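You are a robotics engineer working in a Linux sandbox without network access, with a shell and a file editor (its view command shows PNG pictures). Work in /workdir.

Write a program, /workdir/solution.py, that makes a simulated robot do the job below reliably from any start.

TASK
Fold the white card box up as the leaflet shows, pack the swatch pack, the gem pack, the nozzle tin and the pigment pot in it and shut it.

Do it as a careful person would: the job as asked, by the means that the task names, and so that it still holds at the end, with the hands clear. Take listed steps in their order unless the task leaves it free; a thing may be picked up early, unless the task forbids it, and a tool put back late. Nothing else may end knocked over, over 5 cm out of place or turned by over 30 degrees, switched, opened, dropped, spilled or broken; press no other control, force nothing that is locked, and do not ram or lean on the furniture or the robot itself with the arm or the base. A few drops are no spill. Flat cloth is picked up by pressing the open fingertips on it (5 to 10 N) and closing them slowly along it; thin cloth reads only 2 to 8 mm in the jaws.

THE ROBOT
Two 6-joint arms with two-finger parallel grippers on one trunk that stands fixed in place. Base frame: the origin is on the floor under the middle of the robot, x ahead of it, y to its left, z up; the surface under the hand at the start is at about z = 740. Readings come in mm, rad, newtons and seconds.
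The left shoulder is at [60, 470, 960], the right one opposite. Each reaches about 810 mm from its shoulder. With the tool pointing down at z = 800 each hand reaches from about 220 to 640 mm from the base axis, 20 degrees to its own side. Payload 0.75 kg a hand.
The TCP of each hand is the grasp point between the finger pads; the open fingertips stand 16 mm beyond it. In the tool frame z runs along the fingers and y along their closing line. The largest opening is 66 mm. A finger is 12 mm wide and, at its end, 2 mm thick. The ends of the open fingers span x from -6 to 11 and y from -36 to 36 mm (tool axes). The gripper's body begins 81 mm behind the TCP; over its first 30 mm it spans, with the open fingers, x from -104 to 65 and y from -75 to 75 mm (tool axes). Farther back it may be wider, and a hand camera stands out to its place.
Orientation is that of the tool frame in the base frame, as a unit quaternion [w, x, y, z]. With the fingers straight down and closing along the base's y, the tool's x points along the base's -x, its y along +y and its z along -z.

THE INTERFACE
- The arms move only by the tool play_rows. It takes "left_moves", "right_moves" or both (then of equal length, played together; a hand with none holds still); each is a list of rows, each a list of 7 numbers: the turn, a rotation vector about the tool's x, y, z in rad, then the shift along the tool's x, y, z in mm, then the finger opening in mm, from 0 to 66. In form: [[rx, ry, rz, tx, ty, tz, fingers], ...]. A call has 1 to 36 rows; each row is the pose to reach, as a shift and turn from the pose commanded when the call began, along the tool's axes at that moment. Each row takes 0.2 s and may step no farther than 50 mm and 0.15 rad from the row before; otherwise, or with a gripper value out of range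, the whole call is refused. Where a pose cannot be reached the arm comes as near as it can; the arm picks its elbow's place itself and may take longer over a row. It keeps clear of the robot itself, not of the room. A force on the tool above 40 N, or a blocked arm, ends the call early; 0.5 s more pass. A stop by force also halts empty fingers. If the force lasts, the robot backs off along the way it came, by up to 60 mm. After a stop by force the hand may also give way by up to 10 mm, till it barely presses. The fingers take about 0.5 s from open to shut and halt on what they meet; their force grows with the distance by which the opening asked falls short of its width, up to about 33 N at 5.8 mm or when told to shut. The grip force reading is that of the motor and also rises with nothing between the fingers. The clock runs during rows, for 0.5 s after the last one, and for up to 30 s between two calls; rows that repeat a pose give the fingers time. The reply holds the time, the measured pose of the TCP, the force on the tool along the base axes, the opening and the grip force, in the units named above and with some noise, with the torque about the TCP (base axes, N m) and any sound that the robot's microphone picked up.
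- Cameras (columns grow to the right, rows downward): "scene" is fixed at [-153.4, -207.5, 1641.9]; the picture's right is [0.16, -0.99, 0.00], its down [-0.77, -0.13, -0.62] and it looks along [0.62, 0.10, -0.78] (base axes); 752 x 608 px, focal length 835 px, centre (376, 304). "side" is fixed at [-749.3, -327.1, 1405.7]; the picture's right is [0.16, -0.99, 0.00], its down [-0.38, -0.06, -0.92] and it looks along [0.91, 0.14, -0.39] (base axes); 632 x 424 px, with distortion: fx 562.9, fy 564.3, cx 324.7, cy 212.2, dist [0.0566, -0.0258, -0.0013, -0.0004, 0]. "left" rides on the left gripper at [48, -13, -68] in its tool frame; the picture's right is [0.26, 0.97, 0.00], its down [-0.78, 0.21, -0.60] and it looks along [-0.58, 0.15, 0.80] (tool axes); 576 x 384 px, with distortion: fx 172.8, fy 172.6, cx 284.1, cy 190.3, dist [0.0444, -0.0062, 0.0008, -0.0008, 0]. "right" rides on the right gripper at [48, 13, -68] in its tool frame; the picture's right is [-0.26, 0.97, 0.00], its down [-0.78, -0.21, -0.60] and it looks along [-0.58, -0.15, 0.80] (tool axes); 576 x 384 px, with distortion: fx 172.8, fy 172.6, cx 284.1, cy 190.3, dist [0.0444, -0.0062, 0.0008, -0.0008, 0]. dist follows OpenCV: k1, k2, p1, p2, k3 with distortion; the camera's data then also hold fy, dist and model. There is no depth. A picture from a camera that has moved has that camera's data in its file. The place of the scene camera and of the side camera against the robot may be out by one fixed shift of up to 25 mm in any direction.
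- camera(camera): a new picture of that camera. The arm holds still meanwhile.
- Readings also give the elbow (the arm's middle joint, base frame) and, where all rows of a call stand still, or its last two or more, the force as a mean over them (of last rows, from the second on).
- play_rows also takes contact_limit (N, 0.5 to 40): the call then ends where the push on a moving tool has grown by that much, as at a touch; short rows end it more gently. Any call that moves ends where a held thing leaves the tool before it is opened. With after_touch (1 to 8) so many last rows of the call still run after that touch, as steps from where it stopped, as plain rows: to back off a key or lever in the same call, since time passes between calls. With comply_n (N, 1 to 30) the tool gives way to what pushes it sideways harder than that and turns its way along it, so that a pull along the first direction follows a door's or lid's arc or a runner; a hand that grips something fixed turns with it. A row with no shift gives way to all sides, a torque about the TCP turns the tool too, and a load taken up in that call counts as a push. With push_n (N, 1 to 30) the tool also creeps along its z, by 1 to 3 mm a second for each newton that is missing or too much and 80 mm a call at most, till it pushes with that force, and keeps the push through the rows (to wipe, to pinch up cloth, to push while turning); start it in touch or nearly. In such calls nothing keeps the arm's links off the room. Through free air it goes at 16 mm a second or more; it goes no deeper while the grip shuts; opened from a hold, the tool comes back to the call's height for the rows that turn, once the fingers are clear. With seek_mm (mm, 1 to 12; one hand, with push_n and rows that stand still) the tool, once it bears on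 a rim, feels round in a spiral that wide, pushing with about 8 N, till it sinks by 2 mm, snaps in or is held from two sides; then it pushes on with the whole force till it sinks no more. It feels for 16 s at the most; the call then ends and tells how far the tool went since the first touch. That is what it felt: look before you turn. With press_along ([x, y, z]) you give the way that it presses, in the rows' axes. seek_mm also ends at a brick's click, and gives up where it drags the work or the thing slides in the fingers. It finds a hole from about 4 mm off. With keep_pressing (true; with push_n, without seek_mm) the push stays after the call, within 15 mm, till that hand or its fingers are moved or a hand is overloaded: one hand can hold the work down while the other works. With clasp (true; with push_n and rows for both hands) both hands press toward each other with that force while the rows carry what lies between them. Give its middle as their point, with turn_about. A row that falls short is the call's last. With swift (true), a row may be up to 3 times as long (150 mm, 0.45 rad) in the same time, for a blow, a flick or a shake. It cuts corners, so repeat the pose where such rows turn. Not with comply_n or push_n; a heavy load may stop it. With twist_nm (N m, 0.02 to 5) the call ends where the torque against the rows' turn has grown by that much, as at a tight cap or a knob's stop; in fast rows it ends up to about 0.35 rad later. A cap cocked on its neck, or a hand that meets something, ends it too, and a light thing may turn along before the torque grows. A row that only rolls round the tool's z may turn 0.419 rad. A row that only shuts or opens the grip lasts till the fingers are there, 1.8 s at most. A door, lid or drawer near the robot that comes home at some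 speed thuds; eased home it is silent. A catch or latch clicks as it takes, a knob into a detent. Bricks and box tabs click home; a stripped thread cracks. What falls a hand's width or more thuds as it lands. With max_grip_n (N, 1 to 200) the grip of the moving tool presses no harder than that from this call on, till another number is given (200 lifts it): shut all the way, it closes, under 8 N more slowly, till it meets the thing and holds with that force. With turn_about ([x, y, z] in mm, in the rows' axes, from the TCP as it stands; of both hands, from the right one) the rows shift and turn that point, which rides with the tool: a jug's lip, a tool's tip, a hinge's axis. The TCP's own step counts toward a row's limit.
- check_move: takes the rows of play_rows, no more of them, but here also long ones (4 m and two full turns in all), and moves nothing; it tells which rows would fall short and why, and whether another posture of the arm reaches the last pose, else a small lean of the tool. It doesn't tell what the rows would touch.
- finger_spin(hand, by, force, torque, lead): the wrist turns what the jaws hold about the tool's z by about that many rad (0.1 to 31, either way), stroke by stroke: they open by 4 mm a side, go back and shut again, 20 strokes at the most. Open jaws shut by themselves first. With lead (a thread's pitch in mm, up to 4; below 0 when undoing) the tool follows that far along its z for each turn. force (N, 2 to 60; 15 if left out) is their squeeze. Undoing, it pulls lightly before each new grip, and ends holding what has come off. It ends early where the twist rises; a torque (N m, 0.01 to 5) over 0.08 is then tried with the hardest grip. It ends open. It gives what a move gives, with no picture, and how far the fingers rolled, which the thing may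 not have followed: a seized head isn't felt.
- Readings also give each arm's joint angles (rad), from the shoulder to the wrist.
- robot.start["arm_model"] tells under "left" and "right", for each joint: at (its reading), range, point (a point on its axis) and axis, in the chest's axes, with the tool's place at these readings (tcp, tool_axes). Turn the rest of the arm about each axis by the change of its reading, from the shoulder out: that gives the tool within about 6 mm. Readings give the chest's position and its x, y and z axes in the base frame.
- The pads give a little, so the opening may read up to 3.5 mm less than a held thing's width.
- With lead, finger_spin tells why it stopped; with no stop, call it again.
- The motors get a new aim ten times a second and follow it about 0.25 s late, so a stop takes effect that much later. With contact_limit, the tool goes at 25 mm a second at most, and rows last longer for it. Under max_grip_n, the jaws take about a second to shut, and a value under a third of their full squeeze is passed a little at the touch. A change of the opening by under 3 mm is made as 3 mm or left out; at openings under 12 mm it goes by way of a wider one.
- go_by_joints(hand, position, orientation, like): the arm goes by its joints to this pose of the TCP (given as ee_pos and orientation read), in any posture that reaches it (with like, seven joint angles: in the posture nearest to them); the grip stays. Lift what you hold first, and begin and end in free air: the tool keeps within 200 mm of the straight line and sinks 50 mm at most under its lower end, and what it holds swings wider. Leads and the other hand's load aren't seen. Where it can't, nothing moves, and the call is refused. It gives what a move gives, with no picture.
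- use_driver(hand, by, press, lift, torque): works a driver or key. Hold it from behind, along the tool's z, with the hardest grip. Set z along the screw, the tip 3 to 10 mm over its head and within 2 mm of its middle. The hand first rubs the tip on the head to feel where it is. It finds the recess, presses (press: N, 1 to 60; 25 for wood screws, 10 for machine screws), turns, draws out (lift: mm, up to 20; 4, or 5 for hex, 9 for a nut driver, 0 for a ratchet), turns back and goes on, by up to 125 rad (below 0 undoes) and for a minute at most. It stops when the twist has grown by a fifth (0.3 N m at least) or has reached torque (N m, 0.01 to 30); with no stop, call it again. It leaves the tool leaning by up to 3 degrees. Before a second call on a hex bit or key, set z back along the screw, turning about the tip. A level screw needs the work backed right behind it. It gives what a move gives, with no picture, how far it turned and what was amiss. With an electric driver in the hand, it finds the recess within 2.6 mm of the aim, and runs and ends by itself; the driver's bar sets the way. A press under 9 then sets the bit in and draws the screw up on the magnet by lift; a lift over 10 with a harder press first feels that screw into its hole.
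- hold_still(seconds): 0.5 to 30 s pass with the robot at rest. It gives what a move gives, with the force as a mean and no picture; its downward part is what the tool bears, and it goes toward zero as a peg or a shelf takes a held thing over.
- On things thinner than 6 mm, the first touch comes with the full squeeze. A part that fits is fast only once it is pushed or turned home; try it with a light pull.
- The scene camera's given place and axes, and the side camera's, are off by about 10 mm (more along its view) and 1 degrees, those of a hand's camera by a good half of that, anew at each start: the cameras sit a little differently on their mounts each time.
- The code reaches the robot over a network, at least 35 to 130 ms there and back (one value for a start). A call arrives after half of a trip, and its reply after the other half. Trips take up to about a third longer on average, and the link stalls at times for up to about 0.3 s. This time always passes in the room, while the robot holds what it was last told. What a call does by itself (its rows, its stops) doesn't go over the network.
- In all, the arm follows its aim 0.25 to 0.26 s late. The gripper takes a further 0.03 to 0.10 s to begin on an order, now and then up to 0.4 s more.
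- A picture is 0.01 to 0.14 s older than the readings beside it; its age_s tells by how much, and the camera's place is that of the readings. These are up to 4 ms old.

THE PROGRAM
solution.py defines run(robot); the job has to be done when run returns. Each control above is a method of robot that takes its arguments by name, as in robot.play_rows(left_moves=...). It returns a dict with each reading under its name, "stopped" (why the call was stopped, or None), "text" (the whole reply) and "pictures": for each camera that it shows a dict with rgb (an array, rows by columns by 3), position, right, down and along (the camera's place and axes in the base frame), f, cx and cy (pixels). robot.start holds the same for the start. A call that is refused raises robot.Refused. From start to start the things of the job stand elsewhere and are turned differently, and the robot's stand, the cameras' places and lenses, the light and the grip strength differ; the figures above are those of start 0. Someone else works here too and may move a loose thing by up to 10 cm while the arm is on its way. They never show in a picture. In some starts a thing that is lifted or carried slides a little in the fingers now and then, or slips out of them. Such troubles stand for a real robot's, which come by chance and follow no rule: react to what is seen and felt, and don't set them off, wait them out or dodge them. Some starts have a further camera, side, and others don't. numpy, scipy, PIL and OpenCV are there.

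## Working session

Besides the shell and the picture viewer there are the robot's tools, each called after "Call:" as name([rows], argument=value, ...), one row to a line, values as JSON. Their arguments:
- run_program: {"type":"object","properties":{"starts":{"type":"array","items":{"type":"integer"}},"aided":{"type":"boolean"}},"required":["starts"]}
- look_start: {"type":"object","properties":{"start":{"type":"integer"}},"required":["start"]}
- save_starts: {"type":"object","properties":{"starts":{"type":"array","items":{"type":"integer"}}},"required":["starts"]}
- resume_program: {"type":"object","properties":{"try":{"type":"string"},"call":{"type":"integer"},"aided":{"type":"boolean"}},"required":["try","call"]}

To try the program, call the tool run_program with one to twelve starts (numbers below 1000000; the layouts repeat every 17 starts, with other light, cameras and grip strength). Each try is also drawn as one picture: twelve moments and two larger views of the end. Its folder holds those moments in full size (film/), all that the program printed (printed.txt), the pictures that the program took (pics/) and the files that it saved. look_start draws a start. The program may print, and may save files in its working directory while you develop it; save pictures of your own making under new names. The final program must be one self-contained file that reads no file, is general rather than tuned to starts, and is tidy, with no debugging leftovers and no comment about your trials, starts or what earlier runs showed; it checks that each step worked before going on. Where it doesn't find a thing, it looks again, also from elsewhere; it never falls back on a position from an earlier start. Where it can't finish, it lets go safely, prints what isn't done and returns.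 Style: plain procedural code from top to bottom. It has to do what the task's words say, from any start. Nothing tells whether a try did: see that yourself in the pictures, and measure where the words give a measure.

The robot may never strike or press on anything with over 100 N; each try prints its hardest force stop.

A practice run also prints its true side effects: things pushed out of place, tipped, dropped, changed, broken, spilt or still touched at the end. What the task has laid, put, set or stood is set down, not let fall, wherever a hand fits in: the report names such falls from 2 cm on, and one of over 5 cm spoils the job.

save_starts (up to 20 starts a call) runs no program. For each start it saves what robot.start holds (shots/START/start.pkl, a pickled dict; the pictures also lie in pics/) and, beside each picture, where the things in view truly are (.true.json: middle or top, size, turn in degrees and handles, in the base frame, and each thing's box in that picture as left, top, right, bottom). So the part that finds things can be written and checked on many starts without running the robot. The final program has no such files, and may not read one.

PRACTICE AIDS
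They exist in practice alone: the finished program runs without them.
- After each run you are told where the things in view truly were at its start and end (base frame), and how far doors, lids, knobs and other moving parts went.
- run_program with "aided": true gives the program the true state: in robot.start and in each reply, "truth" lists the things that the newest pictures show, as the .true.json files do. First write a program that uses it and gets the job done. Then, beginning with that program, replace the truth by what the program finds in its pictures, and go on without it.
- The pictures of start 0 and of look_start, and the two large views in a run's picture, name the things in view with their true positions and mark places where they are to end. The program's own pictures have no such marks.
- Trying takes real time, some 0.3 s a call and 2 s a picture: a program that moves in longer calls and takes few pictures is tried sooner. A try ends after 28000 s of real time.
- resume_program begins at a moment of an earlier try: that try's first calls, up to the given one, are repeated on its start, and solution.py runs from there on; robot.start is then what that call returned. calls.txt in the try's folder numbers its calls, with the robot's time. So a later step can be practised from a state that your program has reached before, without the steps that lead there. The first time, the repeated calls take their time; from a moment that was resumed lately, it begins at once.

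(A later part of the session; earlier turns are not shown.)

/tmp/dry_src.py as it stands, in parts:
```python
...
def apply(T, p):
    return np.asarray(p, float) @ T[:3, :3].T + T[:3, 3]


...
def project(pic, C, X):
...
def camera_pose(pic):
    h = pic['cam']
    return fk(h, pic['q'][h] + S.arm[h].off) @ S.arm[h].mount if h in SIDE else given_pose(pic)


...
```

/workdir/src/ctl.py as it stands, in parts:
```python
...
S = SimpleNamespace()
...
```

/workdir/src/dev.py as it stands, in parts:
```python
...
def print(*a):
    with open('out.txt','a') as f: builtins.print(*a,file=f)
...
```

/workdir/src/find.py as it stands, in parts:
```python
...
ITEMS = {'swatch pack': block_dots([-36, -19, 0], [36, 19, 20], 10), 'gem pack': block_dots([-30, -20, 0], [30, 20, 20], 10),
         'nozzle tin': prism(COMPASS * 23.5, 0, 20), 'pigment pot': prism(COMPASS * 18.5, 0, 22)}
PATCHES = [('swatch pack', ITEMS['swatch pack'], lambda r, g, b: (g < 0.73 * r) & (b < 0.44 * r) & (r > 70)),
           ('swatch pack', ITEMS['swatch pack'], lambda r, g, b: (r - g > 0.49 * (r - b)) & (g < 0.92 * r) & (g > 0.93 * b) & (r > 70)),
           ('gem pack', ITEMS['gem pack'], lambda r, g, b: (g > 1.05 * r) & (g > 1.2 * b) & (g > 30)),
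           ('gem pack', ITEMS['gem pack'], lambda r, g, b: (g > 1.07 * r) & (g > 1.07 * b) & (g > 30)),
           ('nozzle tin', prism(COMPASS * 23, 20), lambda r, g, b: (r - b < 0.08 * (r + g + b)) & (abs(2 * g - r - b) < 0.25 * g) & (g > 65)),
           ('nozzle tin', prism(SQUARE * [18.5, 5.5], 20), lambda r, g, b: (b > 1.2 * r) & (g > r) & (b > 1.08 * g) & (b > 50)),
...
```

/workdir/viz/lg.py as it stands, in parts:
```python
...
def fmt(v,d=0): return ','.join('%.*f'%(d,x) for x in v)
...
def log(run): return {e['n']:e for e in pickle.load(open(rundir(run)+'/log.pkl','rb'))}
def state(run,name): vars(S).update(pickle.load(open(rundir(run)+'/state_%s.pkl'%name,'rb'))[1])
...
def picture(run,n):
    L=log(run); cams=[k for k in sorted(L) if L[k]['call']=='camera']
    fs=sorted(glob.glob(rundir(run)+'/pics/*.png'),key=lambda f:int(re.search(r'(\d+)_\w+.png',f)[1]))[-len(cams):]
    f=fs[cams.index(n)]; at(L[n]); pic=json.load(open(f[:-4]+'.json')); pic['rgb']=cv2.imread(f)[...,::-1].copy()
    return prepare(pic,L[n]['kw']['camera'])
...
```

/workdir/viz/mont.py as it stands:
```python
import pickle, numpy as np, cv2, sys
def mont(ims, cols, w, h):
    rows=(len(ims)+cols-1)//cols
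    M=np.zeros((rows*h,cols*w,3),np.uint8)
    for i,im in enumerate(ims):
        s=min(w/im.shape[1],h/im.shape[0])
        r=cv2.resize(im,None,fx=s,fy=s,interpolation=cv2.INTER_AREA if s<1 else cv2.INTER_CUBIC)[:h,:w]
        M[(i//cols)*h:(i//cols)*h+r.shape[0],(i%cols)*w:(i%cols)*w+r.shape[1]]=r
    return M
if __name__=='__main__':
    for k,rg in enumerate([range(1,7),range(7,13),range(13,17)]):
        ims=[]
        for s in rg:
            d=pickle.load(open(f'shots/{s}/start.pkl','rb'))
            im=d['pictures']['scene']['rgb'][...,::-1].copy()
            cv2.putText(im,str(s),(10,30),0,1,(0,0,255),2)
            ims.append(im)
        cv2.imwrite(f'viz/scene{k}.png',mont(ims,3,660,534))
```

Call:
run_program(starts=[2,4,6,7,10,11], aided=true)

```text
start 2: the program ran to its end; ended at 1420 s after 706 calls; force stops 0; side effects: none; picture: runs/066_start2/film.png
truly, at the start (base frame, mm): white card box middle [333.0, -16.0, 741.0], turned -174.0 degrees; swatch pack middle [479.0, 303.0, 750.0], turned 127.0 degrees; white card box inside top [334.0, -17.0, 743.0], turned -174.0 degrees; gem pack middle [392.0, 244.0, 750.0], turned 106.0 degrees; nozzle tin middle [434.0, 425.0, 750.0], turned 4.0 degrees; pigment pot middle [266.0, 395.0, 751.0], turned -124.0 degrees; white card box right side middle [221.0, -26.0, 741.0], turned to -0.0 degrees (shut 90.0, open 0.0); white card box front wall middle [324.0, 87.0, 741.0], turned to -0.0 degrees (shut 90.0, open 0.0); white card box right front ear middle [211.0, 76.0, 741.0], turned to -0.0 degrees (shut 90.0, open 0.0); white card box wall top middle [321.0, 117.0, 741.0], turned to -0.0 degrees (shut 90.0, open 0.0); white card box inner wall middle [318.0, 146.0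, 741.0], turned to -0.0 degrees (shut 90.0, open 0.0); white card box back wall middle [343.0, -118.0, 741.0], turned to -0.0 degrees (shut 90.0, open 0.0); white card box right back ear middle [231.0, -128.0, 741.0], turned to 0.0 degrees (shut 90.0, open 0.0); white card box left side middle [446.0, -5.0, 741.0], turned to -0.0 degrees (shut 90.0, open 0.0); white card box left front ear middle [436.0, 97.0, 741.0], turned to -0.0 degrees (shut 90.0, open 0.0); white card box left back ear middle [456.0, -107.0, 741.0], turned to 0.0 degrees (shut 90.0, open 0.0)
truly, at the end (base frame, mm): white card box middle [390.0, 6.0, 741.0], turned -165.0 degrees; swatch pack middle [366.0, -29.0, 753.0], turned 104.0 degrees; white card box inside top [391.0, 5.0, 743.0], turned -165.0 degrees; gem pack middle [430.0, -19.0, 753.0], turned 105.0 degrees; nozzle tin middle [412.0, 39.0, 753.0], turned 107.0 degrees; pigment pot middle [350.0, 37.0, 754.0], turned 168.0 degrees; white card box wall top middle [372.0, 77.0, 795.0], turned to 89.9 degrees (shut 90.0, open 0.0); white card box front wall middle [371.0, 81.0, 768.0], turned to 89.5 degrees (shut 90.0, open 0.0); white card box left front ear middle [427.0, 92.0, 768.0], turned to 89.6 degrees (shut 90.0, open 0.0); white card box inner wall middle [373.0, 74.0, 768.0], turned to 89.3 degrees (shut 90.0, open 0.0); white card box right back ear middle [353.0, -79.0, 768.0], turned to 89.5 degrees (shut 90.0, open 0.0); white card box lid flap middle [374.0, 70.0, 771.0], turned to 88.3 degrees (shut 90.0, open 0.0); white card box right front ear middle [316.0, 63.0, 768.0], turned to 89.6 degrees (shut 90.0, open 0.0)
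truly, parts that move: white card box right side turns from 90 (shut) to 0 (open) degrees: -0 at the start, -0 to 138.5 on the way, 89.3 at the end; white card box front wall turns from 90 (shut) to 0 (open) degrees: -0 at the start, -0.1 to 91.3 on the way, 89.5 at the end; white card box right front ear turns from 90 (shut) to 0 (open) degrees: -0 at the start, -8 to 147.7 on the way, 89.6 at the end; white card box wall top turns from 90 (shut) to 0 (open) degrees: -0 at the start, -0 to 91.3 on the way, 89.9 at the end; white card box inner wall turns from 90 (shut) to 0 (open) degrees: -0 at the start, -0 to 121.2 on the way, 89.3 at the end; white card box back wall turns from 90 (shut) to 0 (open) degrees: -0 at the start, -0.1 to 90.5 on the way, 88.8 at the end; white card box right back ear turns from 90 (shut) to 0 (open) degrees: 0 at the start, -8 to 150.4 on the way, 89.5 at the end; white card box left side turns from 90 (shut) to 0 (open) degrees: -0 at the start, -0 to 141.4 on the way, 89.3 at the end
id=85/92 W+=94/88 W-=100/88 flap=80/88
== 8 call 705 t 1416

start 4: the program ran to its end; ended at 1349 s after 701 calls; force stops 0; side effects: none; picture: runs/066_start4/film.png
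truly, at the start (base frame, mm): white card box middle [304.0, -179.0, 741.0], turned 167.0 degrees; swatch pack middle [544.0, -46.0, 750.0], turned -107.0 degrees; white card box inside top [304.0, -181.0, 743.0], turned 167.0 degrees; gem pack middle [692.0, 160.0, 750.0], turned -146.0 degrees; nozzle tin middle [382.0, 65.0, 750.0], turned -130.0 degrees; pigment pot middle [536.0, 91.0, 751.0], turned 39.0 degrees; white card box left side middle [414.0, -205.0, 741.0], turned to -0.0 degrees (shut 90.0, open 0.0); white card box inner wall middle [341.0, -21.0, 741.0], turned to -0.0 degrees (shut 90.0, open 0.0); white card box left back ear middle [391.0, -304.0, 741.0], turned to 0.0 degrees (shut 90.0, open 0.0); white card box left front ear middle [437.0, -105.0, 741.0], turned to -0.0 degrees (shut 90.0, open 0.0); white card box back wall middle [281.0, -280.0, 741.0], turned to -0.0 degrees (shut 90.0, open 0.0); white card box front wall middle [327.0, -79.0, 741.0], turned to -0.0 degrees (shut 90.0, open 0.0); white card box wall top middle [334.0, -49.0, 741.0], turned to -0.0 degrees (shut 90.0, open 0.0); white card box right side middle [194.0, -154.0, 741.0], turned to 0.0 degrees (shut 90.0, open 0.0); white card box left lid wing middle [358.0, -401.0, 741.0], turned to 0.0 degrees (shut 90.0, open 0.0); white card box right back ear middle [171.0, -254.0, 741.0], turned to 0.0 degrees (shut 90.0, open 0.0)
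truly, at the end (base frame, mm): white card box middle [418.0, -28.0, 741.0], turned 180.0 degrees; swatch pack middle [726.0, -115.0, 750.0], turned -152.0 degrees; white card box inside top [418.0, -30.0, 743.0], turned 180.0 degrees; gem pack middle [692.0, 160.0, 750.0], turned -146.0 degrees; nozzle tin middle [570.0, 234.0, 750.0], turned -23.0 degrees; pigment pot middle [619.0, 304.0, 751.0], turned 70.0 degrees; white card box lid flap middle [416.0, -281.0, 846.0], turned to 62.8 degrees (shut 90.0, open 0.0); white card box right lid wing middle [334.0, -211.0, 811.0], turned to 87.6 degrees (shut 90.0, open 0.0); white card box left lid wing middle [500.0, -212.0, 811.0], turned to 86.0 degrees (shut 90.0, open 0.0); white card box lid middle [416.0, -218.0, 792.0], turned to 8.5 degrees (shut 90.0, open 0.0); white card box right back ear middle [360.0, -101.0, 768.0], turned to 88.8 degrees (shut 90.0, open 0.0); white card box left back ear middle [475.0, -103.0, 769.0], turned to 86.1 degrees (shut 90.0, open 0.0); white card box back wall middle [417.0, -130.0, 750.0], turned to 18.9 degrees (shut 90.0, open 0.0); white card box right side middle [331.0, -27.0, 768.0], turned to 89.1 degrees (shut 90.0, open 0.0); white card box wall top middle [419.0, 46.0, 795.0], turned to 74.5 degrees (shut 90.0, open 0.0); white card box left side middle [505.0, -28.0, 768.0], turned to 88.3 degrees (shut 90.0, open 0.0)
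truly, parts that move: white card box left side turns from 90 (shut) to 0 (open) degrees: -0 at the start, -0 to 140.5 on the way, 88.3 at the end; white card box inner wall turns from 90 (shut) to 0 (open) degrees: -0 at the start, -0.3 to 122.7 on the way, 104.5 at the end; white card box left back ear turns from 90 (shut) to 0 (open) degrees: 0 at the start, -12.1 to 161.7 on the way, 86.1 at the end; white card box left front ear turns from 90 (shut) to 0 (open) degrees: -0 at the start, -12.1 to 162.8 on the way, 89.9 at the end; white card box back wall turns from 90 (shut) to 0 (open) degrees: -0 at the start, -0.7 to 52.4 on the way, 18.9 at the end; white card box front wall turns from 90 (shut) to 0 (open) degrees: -0 at the start, -0.1 to 95 on the way, 89.7 at the end; white card box wall top turns from 90 (shut) to 0 (open) degrees: -0 at the start, -0 to 88.3 on the way, 74.5 at the end; white card box right side turns from 90 (shut) to 0 (open) degrees: 0 at the start, 0 to 142.5 on the way, 89.1 at the end
ms:1942 < steps:2046 < harness:2065
== fail call 701 t 1349

start 6: the program ran to its end; ended at 1628 s after 807 calls; force stops 0; side effects: none; picture: runs/066_start6/film.png
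truly, at the start (base frame, mm): white card box middle [344.0, -154.0, 741.0], turned -157.0 degrees; swatch pack middle [240.0, 208.0, 750.0], turned 7.0 degrees; white card box inside top [344.0, -156.0, 743.0], turned -157.0 degrees; gem pack middle [465.0, 202.0, 750.0], turned 71.0 degrees; nozzle tin middle [315.0, 293.0, 750.0], turned 91.0 degrees; pigment pot middle [350.0, 156.0, 751.0], turned 134.0 degrees; white card box front wall middle [304.0, -59.0, 741.0], turned to -0.0 degrees (shut 90.0, open 0.0); white card box wall top middle [292.0, -31.0, 741.0], turned to -0.0 degrees (shut 90.0, open 0.0); white card box left front ear middle [409.0, -16.0, 741.0], turned to -0.0 degrees (shut 90.0, open 0.0); white card box left side middle [448.0, -111.0, 741.0], turned to -0.0 degrees (shut 90.0, open 0.0); white card box inner wall middle [281.0, -4.0, 741.0], turned to -0.0 degrees (shut 90.0, open 0.0); white card box right front ear middle [200.0, -103.0, 741.0], turned to -0.0 degrees (shut 90.0, open 0.0); white card box right side middle [239.0, -197.0, 741.0], turned to -0.0 degrees (shut 90.0, open 0.0); white card box back wall middle [383.0, -249.0, 741.0], turned to -0.0 degrees (shut 90.0, open 0.0); white card box left back ear middle [487.0, -205.0, 741.0], turned to 0.0 degrees (shut 90.0, open 0.0); white card box right back ear middle [279.0, -292.0, 741.0], turned to 0.0 degrees (shut 90.0, open 0.0)
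truly, at the end (base frame, mm): white card box middle [409.0, 19.0, 741.0], turned -179.0 degrees; swatch pack middle [376.0, -6.0, 753.0], turned -89.0 degrees; white card box inside top [409.0, 17.0, 743.0], turned -179.0 degrees; gem pack middle [442.0, -12.0, 753.0], turned 90.0 degrees; nozzle tin middle [440.0, 48.0, 753.0], turned -169.0 degrees; pigment pot middle [375.0, 55.0, 754.0], turned 109.0 degrees; white card box wall top middle [408.0, 93.0, 795.0], turned to 80.2 degrees (shut 90.0, open 0.0); white card box right front ear middle [351.0, 92.0, 768.0], turned to 89.6 degrees (shut 90.0, open 0.0); white card box front wall middle [408.0, 96.0, 768.0], turned to 89.5 degrees (shut 90.0, open 0.0); white card box inner wall middle [408.0, 89.0, 770.0], turned to 98.9 degrees (shut 90.0, open 0.0); white card box lid flap middle [408.0, 85.0, 769.0], turned to 88.0 degrees (shut 90.0, open 0.0); white card box left front ear middle [465.0, 93.0, 768.0], turned to 89.6 degrees (shut 90.0, open 0.0)
truly, parts that move: white card box front wall turns from 90 (shut) to 0 (open) degrees: -0 at the start, -0.1 to 94.7 on the way, 89.5 at the end; white card box wall top turns from 90 (shut) to 0 (open) degrees: -0 at the start, -0 to 88.1 on the way, 80.2 at the end; white card box left front ear turns from 90 (shut) to 0 (open) degrees: -0 at the start, -14.8 to 158.1 on the way, 89.6 at the end; white card box left side turns from 90 (shut) to 0 (open) degrees: -0 at the start, -0.1 to 141.8 on the way, 89.4 at the end; white card box inner wall turns from 90 (shut) to 0 (open) degrees: -0 at the start, -0 to 121.8 on the way, 98.9 at the end; white card box right front ear turns from 90 (shut) to 0 (open) degrees: -0 at the start, -17.4 to 154 on the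 way, 89.6 at the end; white card box right side turns from 90 (shut) to 0 (open) degrees: -0 at the start, -0 to 142.7 on the way, 89.4 at the end; white card box back wall turns from 90 (shut) to 0 (open) degrees: -0 at the start, -0.5 to 90.5 on the way, 89.3 at the end
w=91/89 W+=110/89 W-=112/89 flap=68/88
== 8 call 806 t 1624

start 7: the program ran to its end; ended at 1528 s after 757 calls; force stops 0; side effects: none; picture: runs/066_start7/film.png
truly, at the start (base frame, mm): white card box middle [454.0, -114.0, 741.0], turned -157.0 degrees; swatch pack middle [506.0, 229.0, 750.0], turned 52.0 degrees; white card box inside top [455.0, -116.0, 743.0], turned -157.0 degrees; gem pack middle [685.0, 221.0, 750.0], turned 151.0 degrees; nozzle tin middle [270.0, 106.0, 750.0], turned -109.0 degrees; pigment pot middle [320.0, 378.0, 751.0], turned -10.0 degrees; white card box right front ear middle [310.0, -65.0, 741.0], turned to -0.0 degrees (shut 90.0, open 0.0); white card box right side middle [350.0, -159.0, 741.0], turned to -0.0 degrees (shut 90.0, open 0.0); white card box front wall middle [414.0, -19.0, 741.0], turned to -0.0 degrees (shut 90.0, open 0.0); white card box wall top middle [402.0, 8.0, 741.0], turned to -0.0 degrees (shut 90.0, open 0.0); white card box inner wall middle [390.0, 35.0, 741.0], turned to -0.0 degrees (shut 90.0, open 0.0); white card box right back ear middle [391.0, -253.0, 741.0], turned to 0.0 degrees (shut 90.0, open 0.0); white card box back wall middle [495.0, -209.0, 741.0], turned to -0.0 degrees (shut 90.0, open 0.0); white card box left front ear middle [518.0, 24.0, 741.0], turned to -0.0 degrees (shut 90.0, open 0.0); white card box left side middle [558.0, -70.0, 741.0], turned to -0.0 degrees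 (shut 90.0, open 0.0); white card box left back ear middle [599.0, -164.0, 741.0], turned to 0.0 degrees (shut 90.0, open 0.0)
truly, at the end (base frame, mm): white card box middle [423.0, -10.0, 741.0], turned 169.0 degrees; swatch pack middle [388.0, -33.0, 753.0], turned -101.0 degrees; white card box inside top [422.0, -11.0, 743.0], turned 169.0 degrees; gem pack middle [451.0, -52.0, 753.0], turned 81.0 degrees; nozzle tin middle [460.0, 10.0, 753.0], turned 103.0 degrees; pigment pot middle [399.0, 29.0, 754.0], turned 69.0 degrees; white card box right front ear middle [380.0, 73.0, 768.0], turned to 89.6 degrees (shut 90.0, open 0.0); white card box wall top middle [436.0, 62.0, 795.0], turned to 80.2 degrees (shut 90.0, open 0.0); white card box back wall middle [408.0, -86.0, 768.0], turned to 87.6 degrees (shut 90.0, open 0.0); white card box right back ear middle [353.0, -71.0, 768.0], turned to 89.5 degrees (shut 90.0, open 0.0)
truly, parts that move: white card box right front ear turns from 90 (shut) to 0 (open) degrees: -0 at the start, -8.8 to 158.5 on the way, 89.6 at the end; white card box right side turns from 90 (shut) to 0 (open) degrees: -0 at the start, -0 to 138.9 on the way, 89.3 at the end; white card box front wall turns from 90 (shut) to 0 (open) degrees: -0 at the start, -0.1 to 91 on the way, 89.5 at the end; white card box wall top turns from 90 (shut) to 0 (open) degrees: -0 at the start, -0 to 80.3 on the way, 80.2 at the end; white card box inner wall turns from 90 (shut) to 0 (open) degrees: -0 at the start, -0 to 121.2 on the way, 98.9 at the end; white card box right back ear turns from 90 (shut) to 0 (open) degrees: 0 at the start, -8.8 to 161.7 on the way, 89.5 at the end; white card box back wall turns from 90 (shut) to 0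 (open) degrees: -0 at the start, -0.1 to 90.5 on the way, 87.6 at the end; white card box left front ear turns from 90 (shut) to 0 (open) degrees: -0 at the start, -12.3 to 162.9 on the way, 89.6 at the end
id=103/93 W+=76/88 W-=79/89 flap=87/87
== 8 call 756 t 1522

start 10: the program ran to its end; ended at 1799 s after 893 calls; force stops 0; side effects: none; picture: runs/066_start10/film.png
truly, at the start (base frame, mm): white card box middle [293.0, -180.0, 741.0], turned 111.0 degrees; swatch pack middle [448.0, 64.0, 750.0], turned -82.0 degrees; white card box inside top [291.0, -181.0, 743.0], turned 111.0 degrees; gem pack middle [567.0, 3.0, 750.0], turned 135.0 degrees; nozzle tin middle [646.0, -244.0, 750.0], turned -113.0 degrees; pigment pot middle [484.0, -5.0, 751.0], turned -135.0 degrees; white card box right front ear middle [347.0, -38.0, 741.0], turned to -0.0 degrees (shut 90.0, open 0.0); white card box right side middle [251.0, -75.0, 741.0], turned to -0.0 degrees (shut 90.0, open 0.0); white card box wall top middle [417.0, -132.0, 741.0], turned to -0.0 degrees (shut 90.0, open 0.0); white card box inner wall middle [444.0, -121.0, 741.0], turned to -0.0 degrees (shut 90.0, open 0.0); white card box front wall middle [389.0, -143.0, 741.0], turned to -0.0 degrees (shut 90.0, open 0.0); white card box left side middle [334.0, -286.0, 741.0], turned to -0.0 degrees (shut 90.0, open 0.0); white card box right back ear middle [156.0, -112.0, 741.0], turned to 0.0 degrees (shut 90.0, open 0.0); white card box left front ear middle [429.0, -248.0, 741.0], turned to -0.0 degrees (shut 90.0, open 0.0); white card box left back ear middle [238.0, -323.0, 741.0], turned to 0.0 degrees (shut 90.0, open 0.0); white card box back wall middle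 [196.0, -218.0, 741.0], turned to -0.0 degrees (shut 90.0, open 0.0)
truly, at the end (base frame, mm): white card box middle [409.0, -10.0, 741.0], turned -178.0 degrees; swatch pack middle [376.0, -37.0, 753.0], turned -88.0 degrees; white card box inside top [409.0, -11.0, 743.0], turned -178.0 degrees; gem pack middle [442.0, -44.0, 753.0], turned 93.0 degrees; nozzle tin middle [439.0, 19.0, 753.0], turned -63.0 degrees; pigment pot middle [376.0, 24.0, 754.0], turned -129.0 degrees; box leaflet middle [488.0, -539.0, 873.0], turned -127.0 degrees; white card box wall top middle [406.0, 64.0, 795.0], turned to 77.7 degrees (shut 90.0, open 0.0); white card box right back ear middle [354.0, -85.0, 768.0], turned to 89.6 degrees (shut 90.0, open 0.0); white card box right front ear middle [349.0, 62.0, 768.0], turned to 89.6 degrees (shut 90.0, open 0.0); white card box back wall middle [412.0, -86.0, 768.0], turned to 89.2 degrees (shut 90.0, open 0.0); white card box front wall middle [406.0, 67.0, 768.0], turned to 89.6 degrees (shut 90.0, open 0.0)
truly, parts that move: white card box right front ear turns from 90 (shut) to 0 (open) degrees: -0 at the start, -20.8 to 160.6 on the way, 89.6 at the end; white card box right side turns from 90 (shut) to 0 (open) degrees: -0 at the start, -0 to 143.8 on the way, 89.2 at the end; white card box wall top turns from 90 (shut) to 0 (open) degrees: -0 at the start, -0 to 81.5 on the way, 77.7 at the end; white card box inner wall turns from 90 (shut) to 0 (open) degrees: -0 at the start, -0.2 to 131.4 on the way, 101.4 at the end; white card box front wall turns from 90 (shut) to 0 (open) degrees: -0 at the start, -0.1 to 90.9 on the way, 89.6 at the end; white card box left side turns from 90 (shut) to 0 (open) degrees: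 -0 at the start, -0 to 141.7 on the way, 89.2 at the end; white card box right back ear turns from 90 (shut) to 0 (open) degrees: 0 at the start, -20.8 to 156.4 on the way, 89.6 at the end; white card box left front ear turns from 90 (shut) to 0 (open) degrees: -0 at the start, -11.4 to 164.5 on the way, 89.6 at the end
n=93/101 lid=84/91 W+=85/93 flap=80/89
== 8 call 892 t 1795

start 11: the program ran to its end; ended at 1857 s after 966 calls; force stops 0; side effects: none; picture: runs/066_start11/film.png
truly, at the start (base frame, mm): white card box middle [367.0, -51.0, 741.0], turned -150.0 degrees; swatch pack middle [354.0, 200.0, 750.0], turned 178.0 degrees; white card box inside top [368.0, -52.0, 743.0], turned -150.0 degrees; gem pack middle [484.0, 227.0, 750.0], turned -104.0 degrees; nozzle tin middle [512.0, 113.0, 750.0], turned -154.0 degrees; pigment pot middle [242.0, 354.0, 751.0], turned 68.0 degrees; white card box front wall middle [315.0, 39.0, 741.0], turned to -0.0 degrees (shut 90.0, open 0.0); white card box wall top middle [300.0, 64.0, 741.0], turned to -0.0 degrees (shut 90.0, open 0.0); white card box right front ear middle [218.0, -19.0, 741.0], turned to -0.0 degrees (shut 90.0, open 0.0); white card box inner wall middle [285.0, 90.0, 741.0], turned to -0.0 degrees (shut 90.0, open 0.0); white card box right side middle [269.0, -108.0, 741.0], turned to -0.0 degrees (shut 90.0, open 0.0); white card box left front ear middle [413.0, 95.0, 741.0], turned to -0.0 degrees (shut 90.0, open 0.0); white card box left side middle [465.0, 6.0, 741.0], turned to -0.0 degrees (shut 90.0, open 0.0); white card box back wall middle [419.0, -140.0, 741.0], turned to -0.0 degrees (shut 90.0, open 0.0); white card box right back ear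 middle [321.0, -196.0, 741.0], turned to 0.0 degrees (shut 90.0, open 0.0); white card box left back ear middle [516.0, -82.0, 741.0], turned to 0.0 degrees (shut 90.0, open 0.0)
truly, at the end (base frame, mm): white card box middle [421.0, 7.0, 741.0], turned 178.0 degrees; swatch pack middle [385.0, -15.0, 753.0], turned 87.0 degrees; white card box inside top [421.0, 5.0, 743.0], turned 178.0 degrees; gem pack middle [451.0, -25.0, 753.0], turned 88.0 degrees; nozzle tin middle [450.0, 37.0, 753.0], turned 69.0 degrees; pigment pot middle [392.0, 49.0, 754.0], turned 166.0 degrees; white card box lid flap middle [411.0, -251.0, 840.0], turned to 63.3 degrees (shut 90.0, open 0.0); white card box right lid wing middle [332.0, -176.0, 810.0], turned to 89.3 degrees (shut 90.0, open 0.0); white card box lid middle [414.0, -184.0, 791.0], turned to -1.0 degrees (shut 90.0, open 0.0); white card box left lid wing middle [496.0, -183.0, 810.0], turned to 88.6 degrees (shut 90.0, open 0.0); white card box right back ear middle [361.0, -65.0, 769.0], turned to 88.0 degrees (shut 90.0, open 0.0); white card box back wall middle [417.0, -94.0, 752.0], turned to 23.7 degrees (shut 90.0, open 0.0); white card box left back ear middle [476.0, -70.0, 769.0], turned to 87.5 degrees (shut 90.0, open 0.0); white card box right side middle [334.0, 10.0, 768.0], turned to 88.7 degrees (shut 90.0, open 0.0); white card box left side middle [508.0, 3.0, 768.0], turned to 88.7 degrees (shut 90.0, open 0.0); white card box wall top middle [425.0, 80.0, 795.0], turned to 78.0 degrees (shut 90.0, open 0.0)
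truly, parts that move: white card box front wall turns from 90 (shut) to 0 (open) degrees: -0 at the start, -0.1 to 95.5 on the way, 89.6 at the end; white card box wall top turns from 90 (shut) to 0 (open) degrees: -0 at the start, -0 to 79.5 on the way, 78 at the end; white card box right front ear turns from 90 (shut) to 0 (open) degrees: -0 at the start, -15.8 to 154.9 on the way, 89.6 at the end; white card box inner wall turns from 90 (shut) to 0 (open) degrees: -0 at the start, -0 to 120.6 on the way, 101.1 at the end; white card box right side turns from 90 (shut) to 0 (open) degrees: -0 at the start, -0 to 141.9 on the way, 88.7 at the end; white card box left front ear turns from 90 (shut) to 0 (open) degrees: -0 at the start, -18.8 to 162 on the way, 89.6 at the end; white card box left side turns from 90 (shut) to 0 (open) degrees: -0 at the start, -0.1 to 143.2 on the way, 88.7 at the end; white card box back wall turns from 90 (shut) to 0 (open) degrees: -0 at the start, -0.3 to 23.7 on the way, 23.7 at the end
ms:1942 < steps:2046 < harness:2065
== fail call 966 t 1857
```

```bash
cd /workdir; ./out.sh 066 5 | cut -c1-1500
```

```text
##### 066_start10
S5@389 [389] raise_front  [389] nip_up in 1 32 -> 403,-25,88 in=8 -> n2 405,-23,88 fw=44 in=32/25 [435] lay_over S+ 93 -> 409,-23,87 S+=85 top=-6/1 in=33/25 [449] lay_over S- 93 -> 406,-23,87 S-=83 B-=79 top=-8/1 in=32/25 [463] lock_front  [463] slide_leg -> 407,-26,91  [483] carry_item pigment pot hover r ['8,1'] to 356,-418,740 #530 click -> 410,-27,90 S+=89 S-=89 F-=90 fw=90
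##### 066_start11
S5@510 [510] raise_front  [510] nip_up in 1 32 -> 402,3,87 -> n2 402,3,87 top=-4/1 in=15 [555] lay_over S+ 93 -> 404,2,87 S+=84 fw=55/51 top=-5/1 [572] lay_over S- 93 -> 414,3,88 S+=90/84 S-=82 B-=87 [589] lock_front  #617 click -> 415,1,88 S+=89 S-=89 fw=90
S7@765 [765] carry_item swatch pack hover l ['2,-4:1'] to 387,-20,743 -> 422,4,88 [784] carry_item gem pack hover l ['2,-5:1'] to 453,-29,743 -> 421,3,88 [807] carry_item nozzle tin hover l ['2,-4'] to 454,33,743 -> 422,4,88 [829] carry_item pigment pot hover l ['0,-5'] to 392,44,743 -> 422,4,88 [850] carry_item pigment pot hover l ['2,-2'] to 391,44,743 -> 421,5,88 [873] carry_item pigment pot hover l ['2,-2'] to 390,44,743 -> 421,4,88 [896] carry_item pigment pot hover l ['2,-8'] to 390,43,743 -> 423,4,88 [919] carry_item pigment pot hover l ['2,-2'] to 393,44,743 -> 424,2,88 [942] carry_item pigment pot hover l ['3,-8'] to 394,42,743 -> 424,3,88
FAIL Stuck('the pigment pot is not in the box') persist:1499 < pack_items:1942 < steps:2046 < harness:2065
##### 066_start2
S5@290 [290] raise_front  [290] nip_up in 1 32 -> 392,-11,105 -> n2 393,-10,105 in=31/26 [332] lay_over S+ 93 -> 398,-8,105 S+=81 fw=43 top=-4/1 [348] lay_over S- 93 -> 395,-8,104 S+=91/81 S-=82 F-=79 [366] lock_front  #398 click -> 395,-10,104 S+=89 S-=89 F+=90 F-=90 fw=90 top=84
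##### 066_start4
S5@362 [362] raise_front  [362] nip_up in 1 32 -> 395,-33,87 in=11/8 -> n2 397,-33,87 fw=51 top=-19/6 in=38/14 [404] lay_over S+ 93 -> 402,-31,87 S+=84 top=-21/6 in=35/14 [421] lay_over S- 93 -> 398,-31,87 S-=80 B-=77 top=-21/6 in=36/14 [434] lock_front  [434] slide_leg -> 413,-27,91 top=-21/6 in=36/14 #487 click -> 417,-31,91 S+=89 S-=89 F-=90 fw=90 top=87 in=92
S7@655 [655] carry_item swatch pack [657] seek_item swatch pack [657] overview hover r ['-1,-4:1'] to 356,-394,740 !! the swatch pack is not in the jaws -> 419,-31,89 [683] draw_item swatch pack !! no posture fits to reach the swatch pack -> 420,-30,89 [686] draw_item swatch pack !! no posture fits to reach the swatch pack -> 420,-30,89 [689] draw_item swatch pack !! no posture fits to reach the swatch pack -> 420,-30,89 [692] draw_item swatch pack !! no posture fits to reach the swatch pack -> 420,-31,89 [695] draw_item swatch pack !! no posture fits to reach the swatch pack -> 420,-30,89
FAIL Stuck('the swatch pack is not in the box') persist:1499 < pack_items:1942 < steps:2046 < harness:2065
##### 066_start6
S5@355 [355] raise_front  [355] nip_up in 1 32 -> 395,8,92 in=11 -> n2 395,7,92 fw=51 in=16 [395] lay_over S+ 93 -> 397,8,91 S+=89/85 [409] lay_over S- 93 -> 403,10,92 S+=89/84 S-=80 B-=79 top=-4/1 [423] lock_front  #450 click -> 401,9,91 S+=89 S-=89 fw=90 top=86 in=93
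S7@592 [592] carry_item swatch pack hover l ['-3,-0:0'] to 374,-8,745 -> 407,19,91 [612] carry_item gem pack [615] seek_item gem pack [615] overview hover l ['-5,1:1'] to 439,-13,745 -> 407,15,91 [649] carry_item nozzle tin hover l ['-3,-0'] to 439,45,745 -> 408,16,91 -> n2 408,16,91 [675] carry_item pigment pot hover l ['-3,-0'] to 375,53,745 !! the pigment pot is not in the jaws -> 408,16,91 [690] carry_item pigment pot hover l ['-3,-0'] to 375,52,745 -> 408,16,91
##### 066_start7
S5@314 [314] raise_front  [314] nip_up in 1 32 -> 388,-8,86 in=9 -> n2 389,-7,86 fw=44 top=-9/5 in=35/23 [353] lay_over S+ 93 -> 393,-5,86 S+=80 top=-9/4 in=36/23 [368] lay_over S- 93 -> 391,-5,86 S-=83 B-=79 top=-9/4 in=36/23 [383] lock_front  #414 click -> 392,-5,86 S+=89 S-=89 F-=90 fw=90
S7@594 [594] carry_item swatch pack hover l ['7,5:0'] to 394,-34,743 -> 430,-14,79 [612] carry_item gem pack hover l ['5,7:0'] to 456,-51,743 !! the gem pack is not in the jaws -> 431,-14,79 [626] carry_item gem pack [628] seek_item gem pack [628] overview hover l ['4,6:-1'] to 456,-51,743 -> 430,-14,79 [663] carry_item nozzle tin hover l ['6,2'] to 467,9,743 -> 431,-14,79 [682] carry_item pigment pot hover l ['8,2'] to 406,26,743 -> 430,-14,79
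```

```bash
cd /workdir && cat > viz/items.py <<'EOF'
exec(open('/workdir/viz/lg.py').read().split("if __name__")[0])
run,name=sys.argv[1],[k for k in ITEMS if k.startswith(sys.argv[2])][0]; L=log(run); last=None
for n in sorted(L):
    if L[n]['call']=='camera':
        for t in L[n]['r'].get('truth') or []:
            if t['name']==name and (last is None or np.abs(np.r_[t['centre'],t['yaw']]-last).max()>2):
                last=np.r_[t['centre'],t['yaw']]; print('%d:%s(%s)'%(n,fmt(last),L[n]['by'][-3][:10]),end=' ')
print()
EOF
python3 viz/items.py 066_start4 swa; python3 viz/lg.py 066_start4 672 680 | cut -c1-170;  python3 viz/items.py 066_start6 pig; python3 viz/lg.py 066_start6 678 686 l* 2>/dev/null | head -0;  python3 viz/lg.py 066_start6 678 686 left| cut -c1-170; python3 viz/items.py 066_start6 gem; python3 viz/items.py 066_start7 gem; python3 viz/lg.py 066_start7 615 622 left | cut -c1-170
```

```text
4:544,-46,750,-107(g) 68:647,-149,750,-151(g) 683:726,-115,750,-152(g) 
672 swing<travel<hover_ove |l 402,110,325 miss 0.2,0.3,-3.8 F -1,-3,0 w66.0/66 f0 |r -114,-234,93 miss 3.2,-2.4,2.3 F -4,8,1 w66.0/64 f0 
673 move<arrive<carry_item |r -117,-231,27 miss 0.3,0.8,-2.1 F -1,4,1 w66.0/64 f0 
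674 move<carry_item<pack |r -116,-234,8 miss 1.2,-2.6,2.1 F -3,6,3 w66.0/64 f0 
675 set_grip<carry_item<pa |r -115,-236,8 miss 2.0,-3.9,2.7 F -3,6,2 w0.0/0 f0 
676 set_grip<let_go<attemp |r -114,-239,10 miss 1.4,-2.9,1.9 F -3,5,1 w9.9/10 f0 
677 move<lift_off<let_go<a |r -115,-237,14 miss 0.5,-1.6,0.2 F 3,-6,-3 w9.9/10 f0 
678 move<lift_off<let_go<a |r -116,-239,109 miss -0.3,-3.3,4.5 F 1,-0,-3 w9.9/10 f0 
679 anchor<resync<travel<p |r -116,-239,109 miss -0.3,-3.3,5.1 F 0,-1,-2 w9.9/10 f0 
680 swing<travel<park<look |l 402,110,330 miss -0.4,-0.2,1.6 F -0,1,-3 w66.0/66 f0 |r -116,-240,110 miss -0.3,-3.7,5.9 F 2,-1,-2 w9.9/10 f0 
4:350,156,751,134(g) 63:383,401,751,-7(press) 690:439,338,751,-8(g) 701:377,53,826,109(carry_item) 709:376,51,754,109(g) 753:375,55,754,109(g) 
678 camera left
679 swing<travel<hover_ove |l 385,20,89 miss -0.4,-1.0,-0.6 F 1,5,1 w62.7/63 f0 
680 move<arrive<carry_item |l 385,22,29 miss 0.2,0.0,0.4 F 0,-2,2 w62.7/63 f0 
681 move<carry_item<pack |l 384,23,4 miss -0.7,1.7,-0.8 F -0,0,2 w62.7/63 f0 
682 set_grip<carry_item<pa |l 385,23,2 miss -0.0,1.7,-2.0 F 0,-1,1 w0.0/0 f0 
683 set_grip<let_go<attemp |l 385,23,2 miss -0.1,-0.0,-0.9 F -1,-2,3 w9.9/10 f0 
684 move<lift_off<let_go<a |l 386,27,6 miss 1.0,3.6,-2.4 F 0,-2,-2 w9.9/10 f0 
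685 move<lift_off<let_go<a |l 384,24,102 miss -0.7,0.7,-2.3 F 1,0,-3 w9.9/10 f0 
686 anchor<resync<travel<p |l 384,24,103 miss -0.7,0.8,-0.7 F -1,-1,-1 w9.9/10 f0 
4:465,202,750,71(g) 49:479,328,750,70(g) 639:440,-13,812,91(carry_item) 649:442,-16,753,90(g) 753:442,-12,753,90(g) 
4:685,221,750,151(g) 626:667,314,750,159(g) 655:448,-56,823,80(carry_item) 663:451,-58,753,80(g) 740:451,-52,753,81(g) 
615 swing<travel<hover_ove |l 285,-215,93 miss 0.1,-1.2,2.8 F -1,-5,-3 w65.9/66 f0 
616 move<arrive<carry_item |l 286,-215,30 miss 1.9,-1.5,0.4 F -1,-2,1 w65.9/66 f0 
617 settle<arrive<carry_it |l 282,-213,31 miss -2.7,0.6,1.0 F -1,-3,1 w65.9/66 f0 
618 settle<arrive<carry_it |l 286,-212,27 miss 1.2,0.9,-2.5 F 0,1,1 w65.9/66 f0 
619 move<carry_item<pack |l 286,-214,5 miss 1.8,-0.4,-0.1 F 2,9,2 w65.9/66 f0 
620 set_grip<carry_item<pa |l 286,-215,5 miss 1.4,-2.0,-0.5 F 1,10,3 w0.0/0 f0 
621 set_grip<let_go<attemp |l 286,-217,6 miss 0.5,-2.1,1.1 F -0,6,1 w10.1/10 f0 
622 move<lift_off<let_go<a |l 287,-218,14 miss 1.2,-2.3,3.3 F -1,-11,-4 w10.1/10 f0 
```

```bash
cd /workdir && sed -n 1,32p src/find.py && python3 - <<'EOF'
exec(open('/workdir/viz/lg.py').read().split("if __name__")[0])
ims=[]
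for run,n in (('066_start6',615),('061_start1',655),('066_start4',657),('066_start7',628)):
    state(run,'6'); pic=picture(run,n); name='swatch pack' if '4' in run[-1] else 'gem pack'
    im=pic['rgb'][...,::-1].copy()
    for shape,colour in [p[1:] for p in PATCHES if p[0]==name]:
        m=colour(*np.moveaxis(pic['colour'],2,0)).astype(np.uint8); c,_=cv2.findContours(m,cv2.RETR_LIST,cv2.CHAIN_APPROX_NONE); cv2.drawContours(im,c,-1,(0,0,255),1)
    p=project(pic,camera_pose(pic),apply(S.items[name],ITEMS[name]))
    for x in p: cv2.circle(im,tuple(int(v) for v in x),1,(255,0,255),-1)
    ims.append(im)
cv2.imwrite('viz/a.png',np.vstack([np.hstack(ims[:2]),np.hstack(ims[2:])]))
EOF
```

```text
# ---------------------------------------------------------------- finding things on the table

CELL = 8.0
GRID = np.stack(np.meshgrid(np.arange(-100, 1000, CELL), np.arange(-850, 750, CELL), [741.0], indexing='ij'), -1)[:, :, 0]
COMPASS = np.array([[np.cos(a), np.sin(a)] for a in np.radians(np.arange(0, 360, 15))])
SQUARE = np.array([[1, 1], [-1, 1], [-1, -1], [1, -1.0]])


def prism(outline, *heights):
    return np.array([[x, y, z] for z in heights for x, y in outline])


ITEMS = {'swatch pack': block_dots([-36, -19, 0], [36, 19, 20], 10), 'gem pack': block_dots([-30, -20, 0], [30, 20, 20], 10),
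         'nozzle tin': prism(COMPASS * 23.5, 0, 20), 'pigment pot': prism(COMPASS * 18.5, 0, 22)}
PATCHES = [('swatch pack', ITEMS['swatch pack'], lambda r, g, b: (g < 0.73 * r) & (b < 0.44 * r) & (r > 70)),
           ('swatch pack', ITEMS['swatch pack'], lambda r, g, b: (r - g > 0.49 * (r - b)) & (g < 0.92 * r) & (g > 0.93 * b) & (r > 70)),
           ('gem pack', ITEMS['gem pack'], lambda r, g, b: (g > 1.05 * r) & (g > 1.2 * b) & (g > 30)),
           ('gem pack', ITEMS['gem pack'], lambda r, g, b: (g > 1.07 * r) & (g > 1.07 * b) & (g > 30)),
           ('nozzle tin', prism(COMPASS * 23, 20), lambda r, g, b: (r - b < 0.08 * (r + g + b)) & (abs(2 * g - r - b) < 0.25 * g) & (g > 65)),
           ('nozzle tin', prism(SQUARE * [18.5, 5.5], 20), lambda r, g, b: (b > 1.2 * r) & (g > r) & (b > 1.08 * g) & (b > 50)),
           ('pigment pot', ITEMS['pigment pot'], lambda r, g, b: (b > 1.15 * g) & (r > 1.1 * g) & (b > 40))]


def from_above(pic, mask):
    return np.nan_to_num(pixels(mask.astype(np.float32), project(pic, camera_pose(pic), GRID)))


def wood_and_white(pics):
    """For each cell of the table's plane, in how many pictures it looks like wood and in how many like white card."""
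    wood = sum(from_above(p, (p['warm'] > 0.085) & (p['light'] > 60) & (p['open'] > 0)) for p in pics)
    return wood, sum(from_above(p, (np.abs(p['warm']) < 0.065) & (p['light'] > 105) & (p['open'] > 0)) for p in pics)
```

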